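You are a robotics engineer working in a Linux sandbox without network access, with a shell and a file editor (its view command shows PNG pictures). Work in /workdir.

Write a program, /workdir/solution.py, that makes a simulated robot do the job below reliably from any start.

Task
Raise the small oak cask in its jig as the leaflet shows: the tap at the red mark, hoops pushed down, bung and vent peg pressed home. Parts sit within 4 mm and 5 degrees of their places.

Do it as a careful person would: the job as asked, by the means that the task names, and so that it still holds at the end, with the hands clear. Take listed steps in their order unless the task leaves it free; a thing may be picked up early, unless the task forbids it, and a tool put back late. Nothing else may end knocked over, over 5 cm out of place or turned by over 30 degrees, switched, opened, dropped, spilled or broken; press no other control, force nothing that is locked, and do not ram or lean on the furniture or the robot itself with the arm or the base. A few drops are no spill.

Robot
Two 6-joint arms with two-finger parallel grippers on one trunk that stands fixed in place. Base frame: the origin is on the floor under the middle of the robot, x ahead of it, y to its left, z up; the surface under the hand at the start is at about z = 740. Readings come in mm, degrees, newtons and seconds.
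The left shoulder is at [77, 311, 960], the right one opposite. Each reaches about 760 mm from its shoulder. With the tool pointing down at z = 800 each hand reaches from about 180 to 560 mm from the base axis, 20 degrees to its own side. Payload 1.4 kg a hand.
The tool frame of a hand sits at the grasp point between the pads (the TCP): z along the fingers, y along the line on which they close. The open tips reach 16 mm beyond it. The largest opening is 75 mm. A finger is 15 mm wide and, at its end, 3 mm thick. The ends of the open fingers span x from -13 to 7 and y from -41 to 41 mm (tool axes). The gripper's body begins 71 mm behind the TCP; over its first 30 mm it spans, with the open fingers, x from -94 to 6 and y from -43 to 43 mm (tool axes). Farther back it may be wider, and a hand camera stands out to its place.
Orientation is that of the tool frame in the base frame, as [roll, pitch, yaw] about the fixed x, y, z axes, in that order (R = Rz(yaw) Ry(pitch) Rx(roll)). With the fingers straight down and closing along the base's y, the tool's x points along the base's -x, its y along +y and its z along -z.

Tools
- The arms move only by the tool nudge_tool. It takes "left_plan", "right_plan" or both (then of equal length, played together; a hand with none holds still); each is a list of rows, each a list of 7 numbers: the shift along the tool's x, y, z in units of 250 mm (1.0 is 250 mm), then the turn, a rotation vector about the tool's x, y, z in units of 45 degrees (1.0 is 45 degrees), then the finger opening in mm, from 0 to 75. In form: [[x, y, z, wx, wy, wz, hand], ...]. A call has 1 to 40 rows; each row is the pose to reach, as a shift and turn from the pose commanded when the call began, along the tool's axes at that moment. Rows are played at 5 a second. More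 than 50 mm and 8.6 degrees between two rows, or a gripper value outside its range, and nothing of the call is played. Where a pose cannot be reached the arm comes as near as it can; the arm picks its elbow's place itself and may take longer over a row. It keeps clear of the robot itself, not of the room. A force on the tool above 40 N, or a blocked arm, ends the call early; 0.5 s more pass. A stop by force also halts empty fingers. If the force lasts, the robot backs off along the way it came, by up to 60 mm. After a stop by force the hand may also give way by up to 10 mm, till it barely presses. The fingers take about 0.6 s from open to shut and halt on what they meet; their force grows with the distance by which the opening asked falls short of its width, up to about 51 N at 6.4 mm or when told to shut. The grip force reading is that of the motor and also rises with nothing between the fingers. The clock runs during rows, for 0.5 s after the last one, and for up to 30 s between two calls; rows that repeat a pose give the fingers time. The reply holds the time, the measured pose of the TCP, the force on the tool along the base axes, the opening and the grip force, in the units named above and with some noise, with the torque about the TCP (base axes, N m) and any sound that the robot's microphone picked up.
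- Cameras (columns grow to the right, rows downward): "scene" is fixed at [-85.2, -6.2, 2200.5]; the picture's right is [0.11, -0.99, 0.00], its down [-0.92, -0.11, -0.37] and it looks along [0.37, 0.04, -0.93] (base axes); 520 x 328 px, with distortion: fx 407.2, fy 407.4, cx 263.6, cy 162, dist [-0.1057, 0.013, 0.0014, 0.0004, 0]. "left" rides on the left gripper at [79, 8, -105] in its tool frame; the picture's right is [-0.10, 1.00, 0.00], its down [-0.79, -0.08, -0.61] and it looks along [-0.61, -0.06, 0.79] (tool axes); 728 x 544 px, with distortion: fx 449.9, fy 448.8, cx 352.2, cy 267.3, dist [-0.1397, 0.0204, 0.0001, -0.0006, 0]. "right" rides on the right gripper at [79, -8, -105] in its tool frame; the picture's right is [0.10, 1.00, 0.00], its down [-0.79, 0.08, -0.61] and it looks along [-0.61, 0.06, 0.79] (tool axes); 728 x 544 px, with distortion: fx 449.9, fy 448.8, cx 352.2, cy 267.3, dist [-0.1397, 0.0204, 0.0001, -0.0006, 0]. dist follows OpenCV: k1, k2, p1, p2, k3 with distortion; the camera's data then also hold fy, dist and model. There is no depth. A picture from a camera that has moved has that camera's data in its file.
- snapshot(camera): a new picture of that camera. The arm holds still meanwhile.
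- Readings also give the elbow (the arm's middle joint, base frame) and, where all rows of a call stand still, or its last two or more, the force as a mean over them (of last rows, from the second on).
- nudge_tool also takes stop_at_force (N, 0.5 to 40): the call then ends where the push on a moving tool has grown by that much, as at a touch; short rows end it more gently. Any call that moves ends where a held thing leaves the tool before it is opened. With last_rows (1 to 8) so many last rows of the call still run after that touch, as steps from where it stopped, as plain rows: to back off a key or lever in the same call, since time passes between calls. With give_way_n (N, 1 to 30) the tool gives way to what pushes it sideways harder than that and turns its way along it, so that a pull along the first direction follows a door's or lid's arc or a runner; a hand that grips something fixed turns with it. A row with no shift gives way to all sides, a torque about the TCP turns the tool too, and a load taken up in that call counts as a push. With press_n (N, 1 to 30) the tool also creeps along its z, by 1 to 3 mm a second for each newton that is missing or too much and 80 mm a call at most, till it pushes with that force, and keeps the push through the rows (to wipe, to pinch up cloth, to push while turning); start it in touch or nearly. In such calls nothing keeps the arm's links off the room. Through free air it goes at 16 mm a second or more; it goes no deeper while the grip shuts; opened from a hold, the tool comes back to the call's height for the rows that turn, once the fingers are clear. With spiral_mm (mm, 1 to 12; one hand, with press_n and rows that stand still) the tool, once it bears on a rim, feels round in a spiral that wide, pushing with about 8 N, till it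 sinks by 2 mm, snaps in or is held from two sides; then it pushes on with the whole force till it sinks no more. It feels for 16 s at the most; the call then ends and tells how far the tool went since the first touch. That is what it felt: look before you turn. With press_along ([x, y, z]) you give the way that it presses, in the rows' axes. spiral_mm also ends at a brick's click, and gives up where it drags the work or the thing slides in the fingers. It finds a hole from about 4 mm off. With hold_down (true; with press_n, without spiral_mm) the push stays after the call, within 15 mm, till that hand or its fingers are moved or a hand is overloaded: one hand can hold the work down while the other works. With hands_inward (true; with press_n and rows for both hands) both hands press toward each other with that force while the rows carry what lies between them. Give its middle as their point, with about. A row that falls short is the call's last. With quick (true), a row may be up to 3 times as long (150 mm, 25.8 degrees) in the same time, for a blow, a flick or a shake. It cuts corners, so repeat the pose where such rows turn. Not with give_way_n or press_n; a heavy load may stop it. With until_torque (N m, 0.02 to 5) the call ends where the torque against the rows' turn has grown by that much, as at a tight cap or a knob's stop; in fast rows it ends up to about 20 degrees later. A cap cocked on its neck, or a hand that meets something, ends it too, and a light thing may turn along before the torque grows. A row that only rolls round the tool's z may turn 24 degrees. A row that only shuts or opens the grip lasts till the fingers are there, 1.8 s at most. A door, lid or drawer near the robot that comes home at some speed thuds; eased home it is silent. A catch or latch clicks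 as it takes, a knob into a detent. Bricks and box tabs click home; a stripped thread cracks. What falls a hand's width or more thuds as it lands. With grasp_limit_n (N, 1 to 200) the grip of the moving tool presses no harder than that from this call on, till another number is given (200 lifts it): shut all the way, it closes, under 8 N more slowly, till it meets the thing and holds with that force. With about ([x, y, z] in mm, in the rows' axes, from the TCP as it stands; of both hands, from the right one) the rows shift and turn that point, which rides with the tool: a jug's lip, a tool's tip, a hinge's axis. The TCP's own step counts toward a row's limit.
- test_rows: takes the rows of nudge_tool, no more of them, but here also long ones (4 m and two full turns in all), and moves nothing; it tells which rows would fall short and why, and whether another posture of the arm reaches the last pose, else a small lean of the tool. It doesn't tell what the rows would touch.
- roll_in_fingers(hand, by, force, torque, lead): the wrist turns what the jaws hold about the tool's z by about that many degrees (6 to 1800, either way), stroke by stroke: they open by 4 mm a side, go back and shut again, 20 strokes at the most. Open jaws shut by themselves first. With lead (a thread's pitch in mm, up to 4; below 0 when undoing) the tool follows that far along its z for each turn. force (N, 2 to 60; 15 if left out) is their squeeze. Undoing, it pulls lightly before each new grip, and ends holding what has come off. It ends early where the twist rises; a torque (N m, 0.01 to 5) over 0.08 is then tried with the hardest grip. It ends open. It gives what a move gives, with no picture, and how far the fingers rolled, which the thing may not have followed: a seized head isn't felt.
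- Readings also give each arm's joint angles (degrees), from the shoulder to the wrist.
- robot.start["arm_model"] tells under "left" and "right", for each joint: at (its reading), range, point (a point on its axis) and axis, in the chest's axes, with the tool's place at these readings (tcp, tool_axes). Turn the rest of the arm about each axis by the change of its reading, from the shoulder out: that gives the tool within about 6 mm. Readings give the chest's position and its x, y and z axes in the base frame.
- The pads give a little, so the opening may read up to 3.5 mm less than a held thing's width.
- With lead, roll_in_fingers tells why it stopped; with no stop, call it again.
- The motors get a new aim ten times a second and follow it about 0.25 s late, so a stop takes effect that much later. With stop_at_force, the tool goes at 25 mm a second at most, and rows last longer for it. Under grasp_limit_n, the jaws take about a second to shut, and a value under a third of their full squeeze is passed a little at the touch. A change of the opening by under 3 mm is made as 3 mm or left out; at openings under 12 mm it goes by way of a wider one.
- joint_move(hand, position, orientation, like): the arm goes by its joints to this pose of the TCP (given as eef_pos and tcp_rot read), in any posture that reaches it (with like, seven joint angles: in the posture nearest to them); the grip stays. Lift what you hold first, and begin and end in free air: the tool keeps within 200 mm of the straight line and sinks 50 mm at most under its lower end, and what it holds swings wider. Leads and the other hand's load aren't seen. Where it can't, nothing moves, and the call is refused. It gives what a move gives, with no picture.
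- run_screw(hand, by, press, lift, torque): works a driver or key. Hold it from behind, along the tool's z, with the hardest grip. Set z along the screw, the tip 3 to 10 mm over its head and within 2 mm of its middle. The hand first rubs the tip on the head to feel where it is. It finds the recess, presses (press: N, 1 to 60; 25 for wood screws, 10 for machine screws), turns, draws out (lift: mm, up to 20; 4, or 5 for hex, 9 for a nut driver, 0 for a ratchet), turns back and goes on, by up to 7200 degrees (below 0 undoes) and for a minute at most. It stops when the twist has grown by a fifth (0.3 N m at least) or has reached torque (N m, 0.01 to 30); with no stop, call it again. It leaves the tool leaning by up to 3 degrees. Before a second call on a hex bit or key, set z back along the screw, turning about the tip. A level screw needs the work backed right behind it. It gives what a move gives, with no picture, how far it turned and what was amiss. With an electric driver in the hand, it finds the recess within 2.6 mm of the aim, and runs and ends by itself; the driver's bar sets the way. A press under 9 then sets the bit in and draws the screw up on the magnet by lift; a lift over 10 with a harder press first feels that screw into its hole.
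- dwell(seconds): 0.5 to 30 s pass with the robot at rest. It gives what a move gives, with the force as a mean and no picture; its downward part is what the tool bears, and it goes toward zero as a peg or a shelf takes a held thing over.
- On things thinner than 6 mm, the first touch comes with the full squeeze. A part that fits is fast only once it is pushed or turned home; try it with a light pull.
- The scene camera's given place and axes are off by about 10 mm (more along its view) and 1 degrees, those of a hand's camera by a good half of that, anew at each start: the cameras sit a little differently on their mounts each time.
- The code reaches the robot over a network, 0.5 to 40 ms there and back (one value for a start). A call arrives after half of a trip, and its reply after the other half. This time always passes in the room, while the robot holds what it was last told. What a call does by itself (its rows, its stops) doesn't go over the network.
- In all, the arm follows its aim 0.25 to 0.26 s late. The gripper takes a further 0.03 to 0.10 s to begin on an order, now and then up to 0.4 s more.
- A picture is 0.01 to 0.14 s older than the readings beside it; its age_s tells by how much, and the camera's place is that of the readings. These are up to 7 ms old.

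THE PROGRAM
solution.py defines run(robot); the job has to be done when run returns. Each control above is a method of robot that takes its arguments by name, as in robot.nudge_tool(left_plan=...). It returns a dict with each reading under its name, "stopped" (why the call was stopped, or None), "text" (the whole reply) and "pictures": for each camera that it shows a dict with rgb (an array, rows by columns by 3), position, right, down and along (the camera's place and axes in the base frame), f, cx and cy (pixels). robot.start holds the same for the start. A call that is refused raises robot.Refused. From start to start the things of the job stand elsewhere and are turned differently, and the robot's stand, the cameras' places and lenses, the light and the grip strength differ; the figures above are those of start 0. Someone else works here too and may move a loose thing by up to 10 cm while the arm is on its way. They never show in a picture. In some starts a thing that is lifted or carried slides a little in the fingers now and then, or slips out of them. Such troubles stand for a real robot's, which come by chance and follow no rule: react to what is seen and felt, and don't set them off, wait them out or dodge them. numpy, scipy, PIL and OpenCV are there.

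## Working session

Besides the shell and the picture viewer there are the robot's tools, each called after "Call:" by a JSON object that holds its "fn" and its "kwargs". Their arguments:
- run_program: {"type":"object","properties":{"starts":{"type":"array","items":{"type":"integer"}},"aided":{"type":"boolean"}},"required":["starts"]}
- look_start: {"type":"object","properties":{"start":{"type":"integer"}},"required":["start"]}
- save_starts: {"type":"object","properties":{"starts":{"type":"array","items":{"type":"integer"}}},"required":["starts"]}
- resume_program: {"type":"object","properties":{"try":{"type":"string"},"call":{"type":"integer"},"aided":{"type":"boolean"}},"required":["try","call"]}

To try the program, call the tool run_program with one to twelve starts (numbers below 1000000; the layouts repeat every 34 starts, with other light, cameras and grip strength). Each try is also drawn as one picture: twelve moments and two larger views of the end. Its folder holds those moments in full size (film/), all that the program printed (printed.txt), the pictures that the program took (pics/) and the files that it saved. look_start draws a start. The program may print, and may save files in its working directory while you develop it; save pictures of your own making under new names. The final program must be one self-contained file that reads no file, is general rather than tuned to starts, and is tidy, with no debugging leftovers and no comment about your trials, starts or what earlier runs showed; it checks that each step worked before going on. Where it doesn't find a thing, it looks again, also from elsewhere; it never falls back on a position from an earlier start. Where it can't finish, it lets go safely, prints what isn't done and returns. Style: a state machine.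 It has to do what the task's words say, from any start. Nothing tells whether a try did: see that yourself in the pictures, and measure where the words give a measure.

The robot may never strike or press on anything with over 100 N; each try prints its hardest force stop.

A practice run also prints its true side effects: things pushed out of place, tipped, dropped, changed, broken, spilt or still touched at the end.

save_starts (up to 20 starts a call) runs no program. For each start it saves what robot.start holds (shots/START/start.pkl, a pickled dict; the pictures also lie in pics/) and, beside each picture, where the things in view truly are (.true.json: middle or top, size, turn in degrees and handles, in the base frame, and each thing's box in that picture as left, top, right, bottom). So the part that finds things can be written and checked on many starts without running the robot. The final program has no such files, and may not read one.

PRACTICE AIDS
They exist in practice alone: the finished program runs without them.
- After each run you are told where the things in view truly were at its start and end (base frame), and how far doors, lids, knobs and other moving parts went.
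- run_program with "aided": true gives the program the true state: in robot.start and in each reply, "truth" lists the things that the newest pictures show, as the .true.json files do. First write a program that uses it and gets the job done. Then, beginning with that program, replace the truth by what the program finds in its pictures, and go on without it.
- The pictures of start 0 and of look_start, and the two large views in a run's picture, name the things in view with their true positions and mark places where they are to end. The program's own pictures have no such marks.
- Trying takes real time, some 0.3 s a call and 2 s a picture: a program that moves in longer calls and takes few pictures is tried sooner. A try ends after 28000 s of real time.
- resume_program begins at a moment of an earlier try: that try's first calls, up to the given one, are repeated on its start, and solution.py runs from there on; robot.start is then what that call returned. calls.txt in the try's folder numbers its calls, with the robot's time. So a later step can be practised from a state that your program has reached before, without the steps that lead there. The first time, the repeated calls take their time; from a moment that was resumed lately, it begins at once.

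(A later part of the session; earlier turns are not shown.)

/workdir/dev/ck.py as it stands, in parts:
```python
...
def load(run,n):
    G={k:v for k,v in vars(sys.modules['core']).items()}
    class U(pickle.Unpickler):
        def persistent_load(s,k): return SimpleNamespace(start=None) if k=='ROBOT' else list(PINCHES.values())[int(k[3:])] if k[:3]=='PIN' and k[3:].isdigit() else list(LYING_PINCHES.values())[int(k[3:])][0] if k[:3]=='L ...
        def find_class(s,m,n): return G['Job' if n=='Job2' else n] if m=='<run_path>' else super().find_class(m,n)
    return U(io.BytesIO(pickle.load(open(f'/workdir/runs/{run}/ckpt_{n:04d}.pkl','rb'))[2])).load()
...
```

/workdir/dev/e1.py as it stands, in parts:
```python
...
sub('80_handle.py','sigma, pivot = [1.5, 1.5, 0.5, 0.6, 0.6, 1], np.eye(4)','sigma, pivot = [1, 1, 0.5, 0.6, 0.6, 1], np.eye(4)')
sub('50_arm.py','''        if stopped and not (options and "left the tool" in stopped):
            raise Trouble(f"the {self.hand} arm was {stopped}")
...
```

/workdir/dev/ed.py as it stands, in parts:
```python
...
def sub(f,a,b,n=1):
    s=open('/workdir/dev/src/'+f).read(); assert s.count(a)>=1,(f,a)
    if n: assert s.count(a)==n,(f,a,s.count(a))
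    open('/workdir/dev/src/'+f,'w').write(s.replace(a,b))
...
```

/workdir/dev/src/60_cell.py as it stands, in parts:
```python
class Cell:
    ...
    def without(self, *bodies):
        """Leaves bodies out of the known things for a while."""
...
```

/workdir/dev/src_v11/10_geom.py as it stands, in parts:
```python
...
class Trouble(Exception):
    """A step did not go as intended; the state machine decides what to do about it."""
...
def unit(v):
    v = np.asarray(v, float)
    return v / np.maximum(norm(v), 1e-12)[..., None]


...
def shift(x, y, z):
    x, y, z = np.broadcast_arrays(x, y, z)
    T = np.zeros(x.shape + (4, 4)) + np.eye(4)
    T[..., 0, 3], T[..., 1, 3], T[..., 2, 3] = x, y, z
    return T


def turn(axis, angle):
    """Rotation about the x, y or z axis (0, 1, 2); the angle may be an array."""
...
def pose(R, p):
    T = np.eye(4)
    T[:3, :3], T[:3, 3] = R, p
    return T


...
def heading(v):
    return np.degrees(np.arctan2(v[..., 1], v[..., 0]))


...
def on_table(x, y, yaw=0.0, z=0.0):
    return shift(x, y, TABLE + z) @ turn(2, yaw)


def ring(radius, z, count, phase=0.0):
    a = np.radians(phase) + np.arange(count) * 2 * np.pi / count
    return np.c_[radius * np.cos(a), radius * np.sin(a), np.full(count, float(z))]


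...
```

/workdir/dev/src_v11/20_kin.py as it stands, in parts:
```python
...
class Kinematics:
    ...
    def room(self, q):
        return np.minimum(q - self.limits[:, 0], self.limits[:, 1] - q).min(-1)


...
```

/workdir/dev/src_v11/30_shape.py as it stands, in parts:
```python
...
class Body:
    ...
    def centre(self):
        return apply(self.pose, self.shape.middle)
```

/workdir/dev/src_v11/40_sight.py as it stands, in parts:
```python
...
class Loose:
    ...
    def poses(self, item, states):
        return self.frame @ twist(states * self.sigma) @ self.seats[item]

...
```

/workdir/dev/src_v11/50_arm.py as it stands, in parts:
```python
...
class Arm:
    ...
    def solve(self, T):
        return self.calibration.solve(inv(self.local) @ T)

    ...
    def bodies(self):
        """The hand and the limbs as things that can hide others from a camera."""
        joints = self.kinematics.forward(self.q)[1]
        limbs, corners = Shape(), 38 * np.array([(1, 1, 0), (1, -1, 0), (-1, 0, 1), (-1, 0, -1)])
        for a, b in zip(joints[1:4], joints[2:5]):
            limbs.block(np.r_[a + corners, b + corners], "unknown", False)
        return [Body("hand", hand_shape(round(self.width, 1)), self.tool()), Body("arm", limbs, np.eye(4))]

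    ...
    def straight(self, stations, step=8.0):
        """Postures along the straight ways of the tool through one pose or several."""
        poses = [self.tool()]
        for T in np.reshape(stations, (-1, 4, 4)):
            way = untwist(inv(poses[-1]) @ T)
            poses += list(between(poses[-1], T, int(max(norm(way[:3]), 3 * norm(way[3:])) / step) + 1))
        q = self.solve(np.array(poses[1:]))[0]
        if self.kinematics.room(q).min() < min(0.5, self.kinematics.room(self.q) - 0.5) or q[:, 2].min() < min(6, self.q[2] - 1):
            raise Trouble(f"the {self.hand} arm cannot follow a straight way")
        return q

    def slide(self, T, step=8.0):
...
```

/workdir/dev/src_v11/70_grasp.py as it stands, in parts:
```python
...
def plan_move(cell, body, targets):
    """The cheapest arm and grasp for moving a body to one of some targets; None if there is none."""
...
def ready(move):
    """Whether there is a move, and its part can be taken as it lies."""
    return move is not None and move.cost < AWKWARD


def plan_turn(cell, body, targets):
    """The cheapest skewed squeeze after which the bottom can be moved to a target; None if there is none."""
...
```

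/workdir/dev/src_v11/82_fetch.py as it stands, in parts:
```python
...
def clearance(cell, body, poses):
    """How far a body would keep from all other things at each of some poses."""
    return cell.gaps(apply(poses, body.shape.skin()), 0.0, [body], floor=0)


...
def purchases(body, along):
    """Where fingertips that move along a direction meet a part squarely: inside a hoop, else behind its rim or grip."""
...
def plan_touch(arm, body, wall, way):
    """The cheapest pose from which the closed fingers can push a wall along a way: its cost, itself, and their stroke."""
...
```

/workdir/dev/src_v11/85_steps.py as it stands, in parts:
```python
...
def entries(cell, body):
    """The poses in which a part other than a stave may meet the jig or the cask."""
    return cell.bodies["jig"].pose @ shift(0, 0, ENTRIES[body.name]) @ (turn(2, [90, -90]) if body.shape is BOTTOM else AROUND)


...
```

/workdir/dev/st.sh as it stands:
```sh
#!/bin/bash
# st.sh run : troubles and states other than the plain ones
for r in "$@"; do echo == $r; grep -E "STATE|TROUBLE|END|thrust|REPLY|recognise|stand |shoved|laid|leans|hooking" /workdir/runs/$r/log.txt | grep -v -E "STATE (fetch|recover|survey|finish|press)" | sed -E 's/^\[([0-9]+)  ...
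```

```bash
cd /workdir/dev; python - <<'E'
from ed import *
sub('50_arm.py','''        """Postures along the straight ways of the tool through one pose or several."""''','''        """Postures along the straight ways of the tool through one pose or several; at a joint's limit it tips a little."""''')
sub('50_arm.py','''        q = self.solve(np.array(poses[1:]))[0]
        if self.kinematics.room(q).min() < min(0.5, self.kinematics.room(self.q) - 0.5) or q[:, 2].min() < min(6, self.q[2] - 1):
            raise Trouble(f"the {self.hand} arm cannot follow a straight way")
        return q
''','''        growth, least_room = np.linspace(0, 1, len(poses))[1:], min(0.5, self.kinematics.room(self.q) - 0.5)
        for a, b, _ in np.concatenate([np.zeros((1, 3))] + [ring(size, 0, 12) for size in (1, 2.5, 5, 9)]):
            q = self.solve(np.array(poses[1:]) @ turn(0, a * growth) @ turn(1, b * growth))[0]
            if self.kinematics.room(q).min() >= least_room and q[:, 2].min() >= min(6, self.q[2] - 1):
                return q
        raise Trouble(f"the {self.hand} arm cannot follow a straight way")
''')
E
ls ../runs | grep -E "start(8|42|76)\b"; cat src/75_plan.py; sed -n 130,230p src/70_grasp.py; cat t57.py
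```

```text
013_start8
050_start42
051_start42
052_start76


# ---------------------------------------------------------------- the order of the staves

SLOTS = shift(0, 0, 15) @ turn(2, 180 + 36 * np.arange(10))


def approach(before, after):
    """From where, in a slot's frame, a stave comes in past the neighbours that are there."""
    return np.array([(4, 9, 22)[int(before) + int(after)], 8 * (int(before) - int(after)), 30.0])


def slot_of(cell, stave):
    """The slot in which a stave stands, or None."""
    jig = cell.bodies["jig"]
    if stave.stand is not jig or stave not in cell.staves():
        return None
    return int(norm(apply(jig.pose @ SLOTS, [FOOT])[:, 0] - apply(stave.pose, FOOT)).argmin())


def way_in(cell, slot):
    filled = [slot_of(cell, stave) for stave in cell.staves()]
    return approach((slot - 1) % 10 in filled, (slot + 1) % 10 in filled)


class StavePlanner:
    """Finds in which order, and by which arm and grasp, the staves can be brought to their slots.

    Places are the ten slots and the spots of the staves outside. The cask is taken apart in thought, by a
    beam search; a slot out of direct reach is served by way of a free one, where the grasp is changed.
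    Slots remote from the watching arm are best filled before those that would screen them from it.
    """

    def __init__(self, cell):
        standing = {slot_of(cell, stave): stave for stave in cell.staves()}
        slots = cell.bodies["jig"].pose @ SLOTS
        self.places = [standing.get(k) or Body("slot", STAVE, slots[k]) for k in range(10)]
        self.places += [stave for stave in cell.staves() if stave not in self.places]
        self.now = np.array([place.name != "slot" for place in self.places])
        self.ways = [(arm, pinch, k) for arm in cell.arms.values() for pinch in STAVE_PINCHES for k in range(len(pinch.poses))]
        self.offers = {(arm, place): plan_offers(arm, place) for arm in cell.arms.values() for place in self.places if lying(place)}
        with cell.without(*self.places):
            tables = [self.tables(arm, pinch) for arm in cell.arms.values() for pinch in STAVE_PINCHES]
        self.take, self.put, self.close, self.take_past, self.put_past = map(np.concatenate, zip(*tables))
        side = np.array([[1 if arm.hand == "left" else -1] for arm, _, _ in self.ways])
        self.remote = np.maximum(0.2 + np.cos(np.radians(heading(slots[:, :, 0]) - 35 * side)), 0)
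        self.screen = np.maximum(-0.5 - np.cos(np.radians(heading(slots[:, :, 0]) - 65 * side)), 0)

    def tables(self, arm, pinch):
        """Costs by grasp and place: of taking, putting and closing a gap, and of doing so past each other place."""
        count = len(self.places)
        take, put, close = np.full((3, len(pinch.poses), count), np.inf)
        past = np.zeros((2, len(pinch.poses), count, count))
        for k, place in enumerate(self.places):
            if lying(place):
                for index, lifting in self.offers[arm, place].items() if pinch is BY_FACES else ():
                    take[index, k] = lifting.cost + pinch.costs[index]
                past[0, :, k, 10:] = [4 * (norm(other.centre() - place.centre()) < 200) for other in self.places[10:]]
                continue
            tools, slot = place.pose @ pinch.poses, k < 10
            lift = place.pose[:3, :3] @ approach(0, 0) if slot else pinch.lift * UP
            take[:, k] = rate(arm, tools, pinch.opening, lift) + pinch.costs
            if slot:
                put[:, k] = take[:, k] - pinch.costs
                close[:, k] = strain(arm, tools, place.pose[:3, :3] @ approach(1, 1))[1] + 3
            able = np.isfinite(take[:, k])
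            for table, width, least in zip(past, (pinch.opening, pinch.width + RELEASE), (1.5, 0.3)) if able.any() else ():
                with arm.unbiased():
                    points, radii = arm.spheres(strain(arm, tools[able], lift)[0], width)
                for j, other in enumerate(self.places):
                    if norm(other.pose[:2, 3] - place.pose[:2, 3]) < 350 and (j != k or pinch is not BY_FACES):
                        local = apply(inv(other.pose), points)
                        gap = other.shape.distance(local.reshape(-1, 3), np.resize(radii, local.size // 3))
                        table[able, k, j] = nearness(gap.reshape(local.shape[:-1]).min((0, 2)), least)
            past[1, :, k, 10:][:, [norm(other.centre() - place.centre()) < 25 for other in self.places[10:]]] = np.inf
        own = np.diagonal(past, axis1=2, axis2=3).copy()
        past[:, :, range(count), range(count)] = 0
        return take + own[0], put + own[1], close, past[0], past[1]

    def undo(self, state, movable, sources):
        """The moves that can have led to a state of the places, each as (cost, way, from, to)."""
        ends, moves = np.flatnonzero(state[:10] & movable[:10]), []
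        starts = np.flatnonzero(~state & sources)
        if len(ends) and len(starts):
            closing = state[(ends - 1) % 10] & state[(ends + 1) % 10]
            put = self.put[:, ends] + self.put_past[:, ends][..., state].max(-1) + np.where(closing, self.close[:, ends], 0)
            put += 7 * self.remote[:, ends] * (self.screen @ state[:10])[:, None] ** 2
            beside = np.where(state, self.take_past[:, starts], 0)
            for i, end in enumerate(ends):
                cost = put[:, i:i + 1] + self.take[:, starts] + np.delete(beside, end, -1).max(-1) + 4
                moves += [(least, way, start, end) for least, way, start in zip(cost.min(0), cost.argmin(0), starts)
                          if np.isfinite(least)]
        return moves

    def first_move(self):
        """The first move of the best plan: for the tap stave until it stands at the mark, then for all the rest."""
        tap = np.array([place.shape is TAP_STAVE for place in self.places])
        slot = np.arange(len(tap)) < 10
        if tap[0]:
            fixed, goal = tap, slot
        else:
            fixed = self.now & ~tap
            goal = fixed | (np.arange(len(tap)) == 0)
        beam, known, best = [(0.0, goal, None)], {goal.tobytes()}, (np.inf, None)
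        for _ in range((self.now & ~fixed & ~slot).sum() + 7):
            found = {}
            for spent, state, _ in beam:
                for cost, *move in self.undo(state, ~fixed, (slot | self.now) & ~fixed):
                    earlier = state.copy()
                    earlier[move[1:]] = True, False
                    key = earlier.tobytes()
                    if (earlier == self.now).all():
                        best = min(best, (spent + cost, move), key=lambda pair: pair[0])
                    elif key not in known and spent + cost < found.get(key, best)[0]:
                        found[key] = spent + cost, earlier, move
            beam = sorted(found.values(), key=lambda item: item[0] + 12 * (self.now & ~item[1]).sum())[:150]
            known.update(state.tobytes() for _, state, _ in beam)
        if best[1] is None:
            raise Trouble("the staves cannot all be brought to their slots")
        way, start, end = best[1]
        arm, pinch, k = self.ways[way]
        move = Move(arm, self.places[start], pinch, k, 0.0)
        move.slot, move.lifting = int(end), self.offers.get((arm, move.body), {}).get(k)
        return move
    for first in range(0, len(order), 200):
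        target, hold = np.unravel_index(order[first:first + 200], bound.shape)
        total = costs[target, hold] + rate(arm, tools[target, hold], pinch.width + RELEASE, pinch.lift, [body], 0.3)
        if np.isfinite(total).any():
            return total.min(), hold[total.argmin()], target[total.argmin()]
    return np.inf, None, None


def grasp_costs(arm, body, pinch):
    """What each way of pinching a body from above costs; the fingers may touch a lid itself."""
    costs, up = pinch.costs.copy(), pinch.ups @ body.pose[2, :3]
    above = up >= max(up.max() - 0.005, 0.7)
    skip = [body] * (body.shape in (BOTTOM, HEAD))
    costs[above] += np.minimum(rate(arm, body.pose @ pinch.poses[above], pinch.opening, pinch.lift, skip), AWKWARD)
    return np.where(above, costs, np.inf)


class Move:
    """An arm, a body, and one way of pinching it.

    A stave's move names its slot and, if the stave lies, the other arm's move that lifts it. A move that only
    shifts a part on the table names the spots that will do.
    """

    def __init__(self, arm, body, pinch, index, cost):
        self.arm, self.body, self.pinch, self.cost = arm, body, pinch, cost
        self.grasp, self.hold = pinch.poses[index], pinch.holds[index]
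        self.slot, self.lifting, self.spots = None, None, None


def best_move(moves):
    return min(moves, key=lambda move: move.cost, default=None)


def plan_move(cell, body, targets):
    """The cheapest arm and grasp for moving a body to one of some targets; None if there is none."""
    moves = []
    for arm, pinch in itertools.product(cell.arms.values(), LYING_PINCHES[body.shape] if lying(body) else [PINCHES[body.shape]]):
        costs = grasp_costs(arm, body, pinch)
        able = np.flatnonzero(np.isfinite(costs))
        cost, hold, _ = cheapest(arm, body, pinch, pinch.holds[able], costs[able], targets)
        if np.isfinite(cost):
            moves.append(Move(arm, body, pinch, able[hold], cost))
    return best_move(moves)


def ready(move):
    """Whether there is a move, and its part can be taken as it lies."""
    return move is not None and move.cost < AWKWARD


def plan_turn(cell, body, targets):
    """The cheapest skewed squeeze after which the bottom can be moved to a target; None if there is none."""
    moves = []
    for arm in cell.arms.values():
        costs = grasp_costs(arm, body, TURNING)
        for skew in set(TURNING.skews) - {0}:
            index = np.where(TURNING.skews == skew, costs, np.inf).argmin()
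            move = Move(arm, body, TURNING, index, costs[index])
            with cell.without(body):
                later = plan_move(cell, Body(body.name, BOTTOM, body.pose @ move.grasp @ inv(move.hold)), targets) if ready(move) else None
            if ready(later):
                move.cost += 2 * later.cost
                moves.append(move)
    return best_move(moves)


MEETINGS = on_table(*grid(range(300, 551, 50), range(-150, 251, 50), range(0, 360, 20), range(110, 311, 40))) @ shift(*-FOOT)


def meeting(arm, stave, giving, taking):
    """A free posture in which the other arm holds a stave out upright to an arm; None if there is none.

    Giving and taking are the strains of the two arms at the meeting places.
    """
    cell, giver, cost = arm.cell, arm.cell.other(arm), giving[1] + taking[1]
    order = np.argsort(cost)[:np.isfinite(cost).sum()]
    for k in order[::len(order) // 40 + 1]:
        with giver.unbiased(), arm.unbiased():
            spheres = giver.spheres(giving[0][:1, k], 65), arm.spheres(taking[0][0, k], BY_FACES.opening)
        load = apply(MEETINGS[k], stave.shape.skin()), 0.0
        if apart(*spheres)[0] > 35 and all(cell.gaps(*each, [stave]) > 25 for each in (*spheres, load)):
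            return giving[0][0, k]
    return None


def plan_offers(arm, stave):
    """For some of an arm's grasps by the faces, the other arm's cheapest move that picks a lying stave up for it."""
    giver, offers = arm.cell.other(arm), {}
    wanted = {k: strain(arm, MEETINGS @ BY_FACES.poses[k], BY_FACES.lift) for k in np.flatnonzero(np.isin(BY_FACES.leans, (20, 30, 40, 50)))}
    moves = [Move(giver, stave, pinch, k, cost) for pinch in LYING_PINCHES[stave.shape]
             for k, cost in enumerate(grasp_costs(giver, stave, pinch)) if np.isfinite(cost) and pinch.leans[k] % 10 == 0]
    for move in sorted(moves, key=lambda move: move.cost):
        giving = strain(giver, MEETINGS @ move.hold, 0)
        offers.update({k: move for k in wanted if k not in offers and meeting(arm, stave, giving, wanted[k]) is not None})
    return offers
from fake import *
import fake, ck, t51
run,n=sys.argv[1],int(sys.argv[2])
cell=ck.load(run,n).cell; cell.robot=Fake(cell); B=cell.bodies; jig=B['jig']; out=[]
for a in cell.arms.values(): a.held=None; a.q=np.r_[18.0*(1 if a.hand=='left' else -1),a.FOLDED]; a.command=a.q.copy()
def home(n): b=B[n]; b.pose=jig.pose@shift(0,0,SEATS[n])@turn(2,90); b.stand=jig
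home('first iron hoop'); home('bottom')
P=StavePlanner(cell)
for h in HANDS:
    w=np.array([a.hand==h for a,_,_ in P.ways]); print(h,'put',P.put[w].min(0)[:10].round(1),'take',P.take[w].min(0)[10:].round(1))
try:
    while any(s.stand is not jig for s in cell.staves()):
        m=StavePlanner(cell).first_move(); m.body.pose=jig.pose@SLOTS[m.slot]; m.body.stand=jig; out.append('%s%d(%d)'%(m.arm.hand[0],m.slot,m.pinch.leans[np.abs(m.pinch.poses-m.grasp).sum((1,2)).argmin()]))
except Trouble as e: out.append('FAIL')
print(*out)
for k,s in enumerate(cell.staves()): s.pose=jig.pose@SLOTS[k]; s.stand=jig
for n in ('copper hoop','second iron hoop','head','bung','peg'):
    print(n,B[n].centre()); t51.arrange(cell,B[n]); home(n)
```

```bash
cd /workdir/dev; ./st.sh 052_start76 | head -50; cat t51.py; ls ../runs/052_start76/*.pkl; cat fake.py
```

```text
== 052_start76
90 STATE arrange
90 shoved plan [6.3 35.5 0.] left lean 57.00 x [0.5 0.8 -0.2] ('cask bottom', ([13., 1., 0.]), -89.0, 0)
93 TROUBLE arrange 1 Trouble('the left arm cannot follow a straight way')
94 STATE search
108 recognise True 3 30 [730.2 22.2 750.4] tilt 0.27 z [-0. 0. 1.] x [-0. 1. -0.] ('cask bottom', ([12., 2., 1.]), -89.0, 0)
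109 STATE arrange
109 shoved plan [3.8 21.7 0.] right lean 54.00 x [-0.1 1. 0.] ('cask bottom', ([12., 2., 1.]), -89.0, 0)
118 shoved to [734.1 43.9 750.4] ('cask bottom', ([13., 5., 1.]), -82.0, 0)
118 STATE search
132 recognise True 3 30 [735.7 48.4 751.2] tilt 0.37 z [-0. 0. 1.] x [-0.1 1. -0.] ('cask bottom', ([11., 1., -0.]), -82.0, 0)
138 recognise True 5 10 [734.1 46.9 751.3] tilt 0.30 z [-0. 0. 1.] x [-0.1 1. -0.] ('cask bottom', ([13., 2., -0.]), -82.0, 0)
139 STATE arrange
139 shoved plan [-7.5 -20.7 0.] left lean 51.00 x [-0. -1. -0.] ('cask bottom', ([13., 2., -0.]), -82.0, 0)
149 shoved to [726.6 26.2 751.3] ('cask bottom', ([17., 3., -0.]), -82.0, 0)
149 STATE search
163 recognise True 3 30 [733.9 27.5 750.9] tilt 0.62 z [-0. 0. 1.] x [-0.1 1. -0.] ('cask bottom', ([10., 2., 0.]), -82.0, 0)
170 recognise True 5 10 [732. 27.9 751.] tilt 0.58 z [-0. 0. 1.] x [-0.1 1. -0.] ('cask bottom', ([12., 1., 0.]), -82.0, 0)
171 STATE arrange
171 shoved plan [7.5 20.7 0.] right lean 54.00 x [-0.1 1. 0.] ('cask bottom', ([12., 1., 0.]), -82.0, 0)
182 shoved to [739.5 48.6 751.] ('cask bottom', ([8., -2., 0.]), -82.0, 0)
182 STATE search
196 recognise True 3 30 [734.4 36.4 751.9] tilt 1.08 z [-0. 0. 1.] x [-0.1 1. -0.] ('cask bottom', ([14., 11., -1.]), -82.0, 0)
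203 recognise True 5 10 [735.3 41.3 751.8] tilt 0.57 z [-0. 0. 1.] x [-0.1 1. -0.] ('cask bottom', ([13., 6., -1.]), -82.0, 0)
204 STATE arrange
204 shoved plan [7.5 20.7 0.] left lean 60.00 x [-0.2 -0.9 -0.4] ('cask bottom', ([13., 6., -1.]), -82.0, 0)
213 shoved to [742.8 62. 751.8] ('cask bottom', ([18., 9., -1.]), -82.0, 0)
213 STATE search
227 recognise True 3 30 [752.6 77.3 750.8] tilt 0.36 z [-0. 0. 1.] x [-0.1 1. -0.] ('cask bottom', ([10., 1., 0.]), -87.0, 0)
233 recognise True 5 10 [750.6 75.6 751.2] tilt 0.29 z [-0. 0. 1.] x [-0.1 1. -0.] ('cask bottom', ([12., 2., -0.]), -87.0, 0)
234 STATE arrange
234 shoved plan [-3.8 -21.7 0.] left lean 54.00 x [0. -1. -0.] ('cask bottom', ([12., 2., -0.]), -87.0, 0)
243 shoved to [746.8 53.9 751.2] ('cask bottom', ([14., 0., -0.]), -83.0, 0)
243 STATE search
258 recognise True 3 30 [749.1 53.2 751.3] tilt 0.28 z [0. 0. 1.] x [-0.1 1. -0.] ('cask bottom', ([12., 1., -0.]), -83.0, 0)
264 recognise True 5 10 [749.4 51.5 751.5] tilt 0.41 z [-0. 0. 1.] x [-0.1 1. -0.] ('cask bottom', ([12., 2., -1.]), -83.0, 0)
265 STATE arrange
265 shoved plan [7.5 20.7 0.] left lean 60.00 x [-0.4 -0.8 -0.4] ('cask bottom', ([12., 2., -1.]), -83.0, 0)
274 shoved to [756.9 72.2 751.5] ('cask bottom', ([12., -1., -1.]), -83.0, 0)
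274 STATE search
288 recognise True 3 30 [757.9 70.1 750.6] tilt 0.38 z [-0. 0. 1.] x [-0.1 1. -0.] ('cask bottom', ([11., 2., 0.]), -84.0, 0)
294 recognise True 5 10 [756.5 69.5 751.6] tilt 0.19 z [-0. 0. 1.] x [-0.1 1. -0.] ('cask bottom', ([12., 3., -1.]), -84.0, 0)
295 STATE arrange
295 shoved plan [-0. -22. 0.] left lean 54.00 x [0. -1. -0.] ('cask bottom', ([12., 3., -1.]), -84.0, 0)
304 shoved to [756.5 47.5 751.6] ('cask bottom', ([14., 1., -1.]), -82.0, 0)
304 STATE search
318 recognise True 3 30 [762.2 45.8 750.7] tilt 0.46 z [-0. 0. 1.] x [-0.1 1. -0.] ('cask bottom', ([9., 2., 0.]), -82.0, 0)
324 recognise True 5 10 [761.5 44.5 751.6] tilt 0.22 z [-0. 0. 1.] x [-0.1 1. -0.] ('cask bottom', ([9., 4., -1.]), -82.0, 0)
325 STATE arrange
325 shoved plan [-0. -22. 0.] left lean 60.00 x [0.2 0.9 -0.4] ('cask bottom', ([9., 4., -1.]), -82.0, 0)
from ck import *
def arrange(cell,b,turns=True):
    for k in range(9):
        t=time.time()
        m=plan_move(cell,b,entries(cell,b))
        if ready(m): print('  ready',m.arm.hand,round(m.cost,1),b.centre()); return True
        if m is None: print('  NO MOVE'); return
        tm=b.shape is BOTTOM and plan_turn(cell,b,entries(cell,b)); sh=plan_shift(cell,m)
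        if sh: print('  shift',sh.arm.hand,round(sh.cost,1)); return True
        if tm and turns: print('  turn'); b.pose=b.pose@tm.grasp@inv(tm.hold); continue
        try: way,arm,tool,stroke=plan_shove(cell,b)
        except Trouble as e: print(e); return
        print('  turn',bool(tm),'shove',way[:2].round(),arm.hand,'lean',(180-tilt(tool)).round(),'x',tool[:3,0],'spot',(apply(tool,FLANK)-b.centre()).round(),round(time.time()-t,1))
        b.pose=raised(b.pose,way)
if __name__=='__main__':
  for run,n in (('050_start40',90),('050_start52',88),('050_start42',87),('050_start38',92),('050_start51',87)):
    job=load(run,n); cell=job.cell; b=cell.bodies['bottom']; J=cell.bodies['jig'].pose
    print(run,'bottom',b.centre(),heading(b.pose[:,0]).round(),'jig',J[:2,3])
    arrange(cell,b,False)
../runs/052_start76/ckpt_0061.pkl
../runs/052_start76/ckpt_0090.pkl
../runs/052_start76/ckpt_0109.pkl
../runs/052_start76/ckpt_0139.pkl
../runs/052_start76/ckpt_0171.pkl
../runs/052_start76/ckpt_0204.pkl
../runs/052_start76/ckpt_0234.pkl
../runs/052_start76/ckpt_0265.pkl
../runs/052_start76/ckpt_0295.pkl
../runs/052_start76/ckpt_0325.pkl
../runs/052_start76/ckpt_0355.pkl
../runs/052_start76/ckpt_0385.pkl
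../runs/052_start76/ckpt_0399.pkl
../runs/052_start76/ckpt_0413.pkl
../runs/052_start76/ckpt_0427.pkl
../runs/052_start76/ckpt_0441.pkl
../runs/052_start76/ckpt_0455.pkl
../runs/052_start76/fits.pkl
"""dry run: a robot that follows its commands exactly; no pictures"""
import world as W, core, sys, numpy as np, time
from core import *
G=core.__dict__
class Fake:
    def __init__(s,cell): s.cell=cell; s.clock=0; s.start=cell.robot.start
def send(self,commands,opening=None,**o):
    if opening is not None: self.opening=float(np.clip(opening,0,75))
    self.command=np.array(commands[-1]); self.q=self.command-self.sag; self.cell.robot.clock+=0.5+0.2*len(commands)
    self.width=self.opening if self.opening>1 else getattr(self,'expect',0); self.carry()
Arm.shut=lambda s,w,o=0,squeeze=200:s.send([s.command]*5,o)
G["PEEK"]=lambda *a:None
Arm.send=send; Arm.deflection=lambda s,f,p,q:np.zeros(6)
from collections import defaultdict
def look(cell,arm): cell.robot.clock+=1.2; return SimpleNamespace(astray=False)
Cell.look=look
G['locate']=lambda *a,**k:True
G['align']=lambda *a,**k:None
_bear=G['bear']
G['bear']=lambda arm,t,f,*a,**k:_bear(arm,raised(t,-3*(f[0]<0)),f,*a,**k)
_pick=G['pick']
def pick(cell,m): m.arm.expect=m.pinch.width; _pick(cell,m)
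G['pick']=pick
def world(i):
    cell=W.world(i); cell.robot=Fake(cell)
    for a in cell.arms.values(): a.command=a.q.copy()
    for o,n in (('iron 1','first iron hoop'),('iron 2','second iron hoop'),('copper','copper hoop')):
        cell.bodies[n]=cell.bodies.pop(o); cell.bodies[n].name=n
    for n in ('bung','peg'): cell.bodies[n].stand=cell.bodies['tray']
    return cell
if __name__=='__main__':
  for i in map(int,sys.argv[1:]):
    cell=world(i); jig=cell.bodies['jig']; B=cell.bodies; t=time.time(); out=[]
    B['first iron hoop'].pose=jig.pose@shift(0,0,15); B['bottom'].pose=jig.pose@shift(0,0,29)@turn(2,90); B['bottom'].stand=B['first iron hoop'].stand=jig
    try:
        while any(s.stand is not jig for s in cell.staves()):
            m=StavePlanner(cell).first_move(); out.append('%s%s%d>%d'%(m.arm.hand[0],'fst'[STAVE_PINCHES.index(m.pinch)],np.degrees(np.arccos(-m.grasp[2,2])).round(),m.slot))
            pick(cell,m); stand_in_slot(cell,m.arm,m.pinch,m.slot)
    except Trouble as e: out.append('FAIL '+str(e))
    print(i,' '.join(out),round(cell.robot.clock),round(time.time()-t),flush=True)
```

View /workdir/runs/052_start76/film.png

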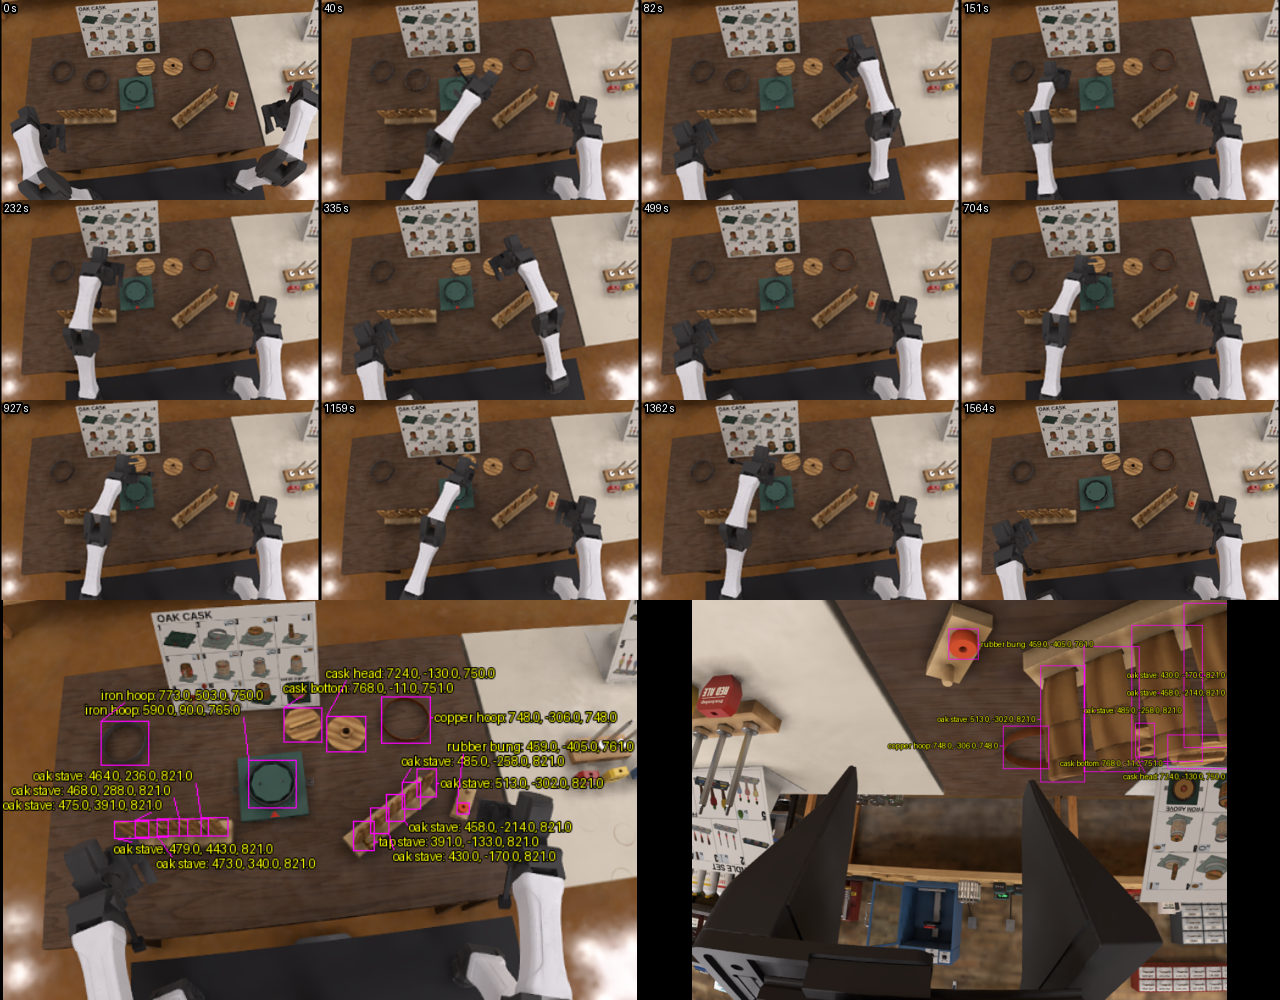

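```bash
cd /workdir/dev; python build.py dbg.py job.py; cat build.py; cat > t67.py <<'E'
from ck import *
job=load('052_start76',90); cell=job.cell; b=cell.bodies['bottom']; J=cell.bodies['jig'].pose
print(J[:3,3],b.pose[:3,3],heading(b.pose[:,0]),cell.leaflet.pose[:3,3],[(n,x.centre().round()) for n,x in cell.bodies.items() if 'stave' not in n])
for x,y in ((730,22),(745,22),(730,-10),(730,60),(730,110),(730,160),(730,220),(745,160)):
    out=''
    for yaw in range(-90,90,15):
        b.pose=on_table(x,y,yaw); m=plan_move(cell,b,entries(cell,b))
        out+=' %4s'%(m.arm.hand[0]+'%d'%m.cost if ready(m) else '-')
    b.pose=on_table(x,y,90); t=plan_turn(cell,b,entries(cell,b))
    print(x,y,out,'turn',t and (t.arm.hand,round(t.cost)),flush=True)
E
time python t67.py
```

```text
2981 lines
import glob,sys,os
parts=[f for f in sorted(glob.glob('/workdir/dev/src/*.py'))]
s=''.join(open(f).read() for f in parts)
for x in sys.argv[1:]: s+='\n\n'+open('/workdir/dev/'+x).read()
compile(s,'solution.py','exec'); open('/workdir/solution.py','w').write(s); print(len(s.splitlines()),'lines')
[574.92  89.24 740.  ] [728.59  22.74 739.71] 91.23444433614478 [818.92   0.   740.  ] [('jig', array([572.,  89., 754.])), ('first rack', array([459., 339., 753.])), ('second rack', array([ 447., -216.,  753.])), ('first iron hoop', array([575.,  89., 765.])), ('second iron hoop', array([761., 507., 750.])), ('copper hoop', array([ 737., -310.,  748.])), ('bottom', array([729.,  23., 751.])), ('head', array([ 715., -131.,  750.])), ('tray', array([ 470., -423.,  750.])), ('bung', array([ 447., -411.,  761.])), ('peg', array([ 491., -435.,  767.]))]
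730 22     -    -    -    -    -    -    -    -    -    -    -    - turn None
745 22     -    -    -    -    -    -    -    -    -    -    -    - turn None
730 -10     -    -    -    -    -    -    -    -    -    -    -    - turn None
730 60     -    -    -    -    -    -    -    -    -    -    -    - turn None
730 110     -    -    -    -    -    -    -    -    -    -    -    - turn None
730 160     -    -    -    -   l4   l4    -    -    -    -    -    - turn None
730 220     -    -    -    -   l4   l3   l3    -    -    -    -    - turn ('left', 16)
745 160     -    -    -    -   l4    -    -    -    -    -    -    - turn None
real	0m3.222s
user	0m3.187s
sys	0m0.168s
```

```bash
cd /workdir/dev; cat > t68.py <<'E'
from ck import *
job=load('052_start76',90); cell=job.cell; b=cell.bodies['bottom']; J=cell.bodies['jig'].pose
def row(x,y,yaw):
    b.pose=on_table(x,y,yaw); out=''
    for az in (80,90,100):
      for L in (22,56):
        way=L*np.array([np.cos(np.radians(az)),np.sin(np.radians(az)),0]); g=min(clearance(cell,b,shift(*(s*way))[None]@b.pose)[0] for s in np.linspace(0,1,5))
        out+=' | %d/%d g%d '%(az,L,g)+' '.join('%s%s'%(a.hand[0],'%.0f'%plan_touch(a,b,w,way)[0]) for w in purchases(b,unit(way)) for a in cell.arms.values()).replace('inf','-')
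    print(x,y,yaw,out,flush=True)
for x,y,yaw in ((730,22,91),(734,47,98),(734,47,91),(734,80,91),(734,120,91),(734,160,91)): row(x,y,yaw)
print('no jig')
with cell.without(cell.bodies['jig'],cell.bodies['first iron hoop']):
  for x,y,yaw in ((730,22,91),(734,47,98),(734,80,91)): row(x,y,yaw)
print('no leaflet'); cell.fences=cell.fences[1:]
for x,y,yaw in ((730,22,91),(734,47,98),(734,80,91)): row(x,y,yaw)
E
time python t68.py; sed -n 1,60p src/20_kin.py
```

```text
730 22 91  | 80/22 g12 l- r9 l11 r10 | 80/56 g12 l- r- l- r- | 90/22 g12 l- r- l- r- | 90/56 g12 l- r- l- r- | 100/22 g8 l- r- l- r- | 100/56 g2 l- r- l- r-
734 47 98  | 80/22 g14 l- r- | 80/56 g14 l- r- | 90/22 g14 l- r- l- r- | 90/56 g14 l- r- l- r- | 100/22 g11 l- r- l- r- | 100/56 g5 l- r- l- r-
734 47 91  | 80/22 g16 l- r- l- r- | 80/56 g16 l- r- l- r- | 90/22 g16 l- r- l- r- | 90/56 g16 l- r- l- r- | 100/22 g12 l- r- l- r- | 100/56 g6 l- r- l- r-
734 80 91  | 80/22 g16 l- r- l10 r- | 80/56 g16 l- r- l9 r- | 90/22 g16 l- r- l12 r- | 90/56 g16 l- r- l11 r- | 100/22 g12 l- r- l- r- | 100/56 g6 l- r- l- r-
734 120 91  | 80/22 g16 l11 r- l8 r- | 80/56 g16 l10 r- l8 r- | 90/22 g16 l- r- l9 r- | 90/56 g16 l- r- l8 r- | 100/22 g12 l- r- l9 r- | 100/56 g7 l- r- l9 r-
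734 160 91  | 80/22 g16 l8 r- l7 r- | 80/56 g16 l8 r- l6 r- | 90/22 g16 l8 r- l7 r- | 90/56 g16 l8 r- l7 r- | 100/22 g13 l8 r- l8 r- | 100/56 g11 l8 r- l7 r-
no jig
730 22 91  | 80/22 g31 l11 r9 l9 r10 | 80/56 g26 l10 r- l9 r- | 90/22 g35 l- r- l11 r- | 90/56 g35 l- r- l10 r- | 100/22 g35 l- r- l- r- | 100/56 g35 l- r- l- r-
734 47 98  | 80/22 g26 l9 r- | 80/56 g21 l9 r- | 90/22 g30 l11 r- l9 r- | 90/56 g30 l11 r- l9 r- | 100/22 g30 l- r- l- r- | 100/56 g30 l- r- l- r-
734 80 91  | 80/22 g27 l8 r- l7 r- | 80/56 g22 l8 r- l7 r- | 90/22 g31 l9 r- l8 r- | 90/56 g31 l9 r- l8 r- | 100/22 g31 l12 r- l10 r- | 100/56 g31 l11 r- l10 r-
no leaflet
730 22 91  | 80/22 g12 l- r9 l11 r10 | 80/56 g12 l- r- l- r- | 90/22 g12 l- r- l- r- | 90/56 g12 l- r- l- r- | 100/22 g8 l- r- l- r- | 100/56 g2 l- r- l- r-
734 47 98  | 80/22 g14 l- r- | 80/56 g14 l- r- | 90/22 g14 l- r- l- r- | 90/56 g14 l- r- l- r- | 100/22 g11 l- r- l- r- | 100/56 g5 l- r- l- r-
734 80 91  | 80/22 g16 l- r- l10 r- | 80/56 g16 l- r- l9 r- | 90/22 g16 l- r- l12 r- | 90/56 g16 l- r- l11 r- | 100/22 g12 l- r- l- r- | 100/56 g6 l- r- l- r-


# ---------------------------------------------------------------- arm models

class Kinematics:
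    """One arm as its readings see it. Joints: base, shoulder, elbow, wrist pitch, wrist yaw, roll."""

    def __init__(self, start, hand):
        model = start["arm_model"][hand]
        real = [0, 1, 3, 4, 5, 6]
        point = np.array(model["point"])[real] + start["chest position"]
        axis = unit(np.array(model["axis"])[real])
        tool = pose(np.array(model["tool_axes"]).T, np.add(model["tcp"], start["chest position"]))
        wrist = point[5] + axis[5] * ((point[4] - point[5]) @ axis[5])
        self.base = np.r_[point[0, :2], point[1, 2]]
        self.offset = norm(point[1] - self.base)
        self.links = norm(np.diff([point[1], point[2], point[3], wrist], axis=0))
        self.wrist = apply(inv(tool), wrist)
        self.limits = np.array([[-170.0, 170.0]] * 6)
        q = self.solve(tool)[0]
        sense = np.sign((self.forward(q)[2] * axis).sum(1))[:, None]
        travel = np.array(model["range"])[real] - np.array(model["at"])[real, None]
        self.limits = np.sort(q[:, None] + sense * travel, axis=1)

    def forward(self, q):
        """Tool pose, and a point and an axis for each joint; q may hold many postures."""
        q = np.asarray(q, float)
        T = shift(*self.base) @ turn(2, q[..., 0])
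        frames = [T]
        for k, step in enumerate([(self.offset, 0, 0), (0, 0, self.links[0]), (0, 0, self.links[1])]):
            T = T @ shift(*step) @ turn(1, q[..., k + 1])
            frames.append(T)
        T = T @ shift(0, 0, self.links[2]) @ turn(0, q[..., 4])
        frames += [T, T]
        points = np.stack([F[..., :3, 3] for F in frames], -2)
        axes = np.stack([F[..., :3, k] for F, k in zip(frames, (2, 1, 1, 1, 0, 2))], -2)
        return T @ turn(2, q[..., 5]) @ shift(*-self.wrist), points, axes

    def tool(self, q):
        return self.forward(q)[0]

    def jacobian(self, q):
        """Tool velocity (mm) and turn (rad) for one radian of each joint."""
        T, points, axes = self.forward(q)
        return np.r_[np.cross(axes, T[:3, 3] - points).T, axes.T]

    def solve(self, T):
        """Joint angles for tool poses, and how many degrees they keep from the nearest limit."""
        d = T[..., :3, :3] @ self.wrist + T[..., :3, 3] - self.base
        base = heading(d)
        R = turn(2, -base) @ T
        pitch = np.degrees(np.arctan2(R[..., 0, 2], R[..., 2, 2])) % 360
        yaw = -np.degrees(np.arcsin(np.clip(R[..., 1, 2], -1, 1)))
        roll = np.degrees(np.arctan2(R[..., 1, 0], R[..., 1, 1]))
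        upper, fore, hand = self.links
        out = norm(d[..., :2]) - self.offset - hand * np.sin(np.radians(pitch))
        up = d[..., 2] - hand * np.cos(np.radians(pitch))
        cosine = (out ** 2 + up ** 2 - upper ** 2 - fore ** 2) / (2 * upper * fore)
        elbow = np.arccos(np.clip(cosine, -1, 1))
        shoulder = np.arctan2(out, up) - np.arctan2(fore * np.sin(elbow), upper + fore * np.cos(elbow))
real	0m34.306s
user	0m45.679s
sys	0m1.802s
```

```bash
cd /workdir/dev; time python t57.py 052_start76 90
```

```text
left put [0.4 0.3 0.3 0.4 0.9 0.9 0.4 0.3 0.3 0.8] take [0.6 0.5 0.5 0.5 0.5 1.6 2.2 2.9 4.1 inf]
right put [0.5 0.8 0.6 0.4 0.5 2.4 1.3 2.1 0.6 0.4] take [inf inf inf 5.6 4.  0.5 0.4 0.4 0.6 0.7]
l0(35) r4(60) l5(45) r4(60) l6(45) r3(50) l7(35) l9(40) l8(30) l2(60) l1(30)
copper hoop [ 736.91 -310.31  747.81]
  shift right 4.1
second iron hoop [761.2  506.99 750.04]
  turn False shove [-58. -69.] left lean 48.0 x [ 0.31 -0.93 -0.19] spot [-26. -31.   2.] 8.8
  ready left 3.6 [703.34 438.05 750.04]
head [ 714.79 -131.04  750.17]
  ready right 9.3 [ 714.79 -131.04  750.17]
bung [ 447.39 -411.07  761.35]
  ready right 3.9 [ 447.39 -411.07  761.35]
peg [ 490.71 -435.01  766.73]
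  ready right 4.1 [ 490.71 -435.01  766.73]
real	0m29.579s
user	0m29.502s
sys	0m2.567s
```

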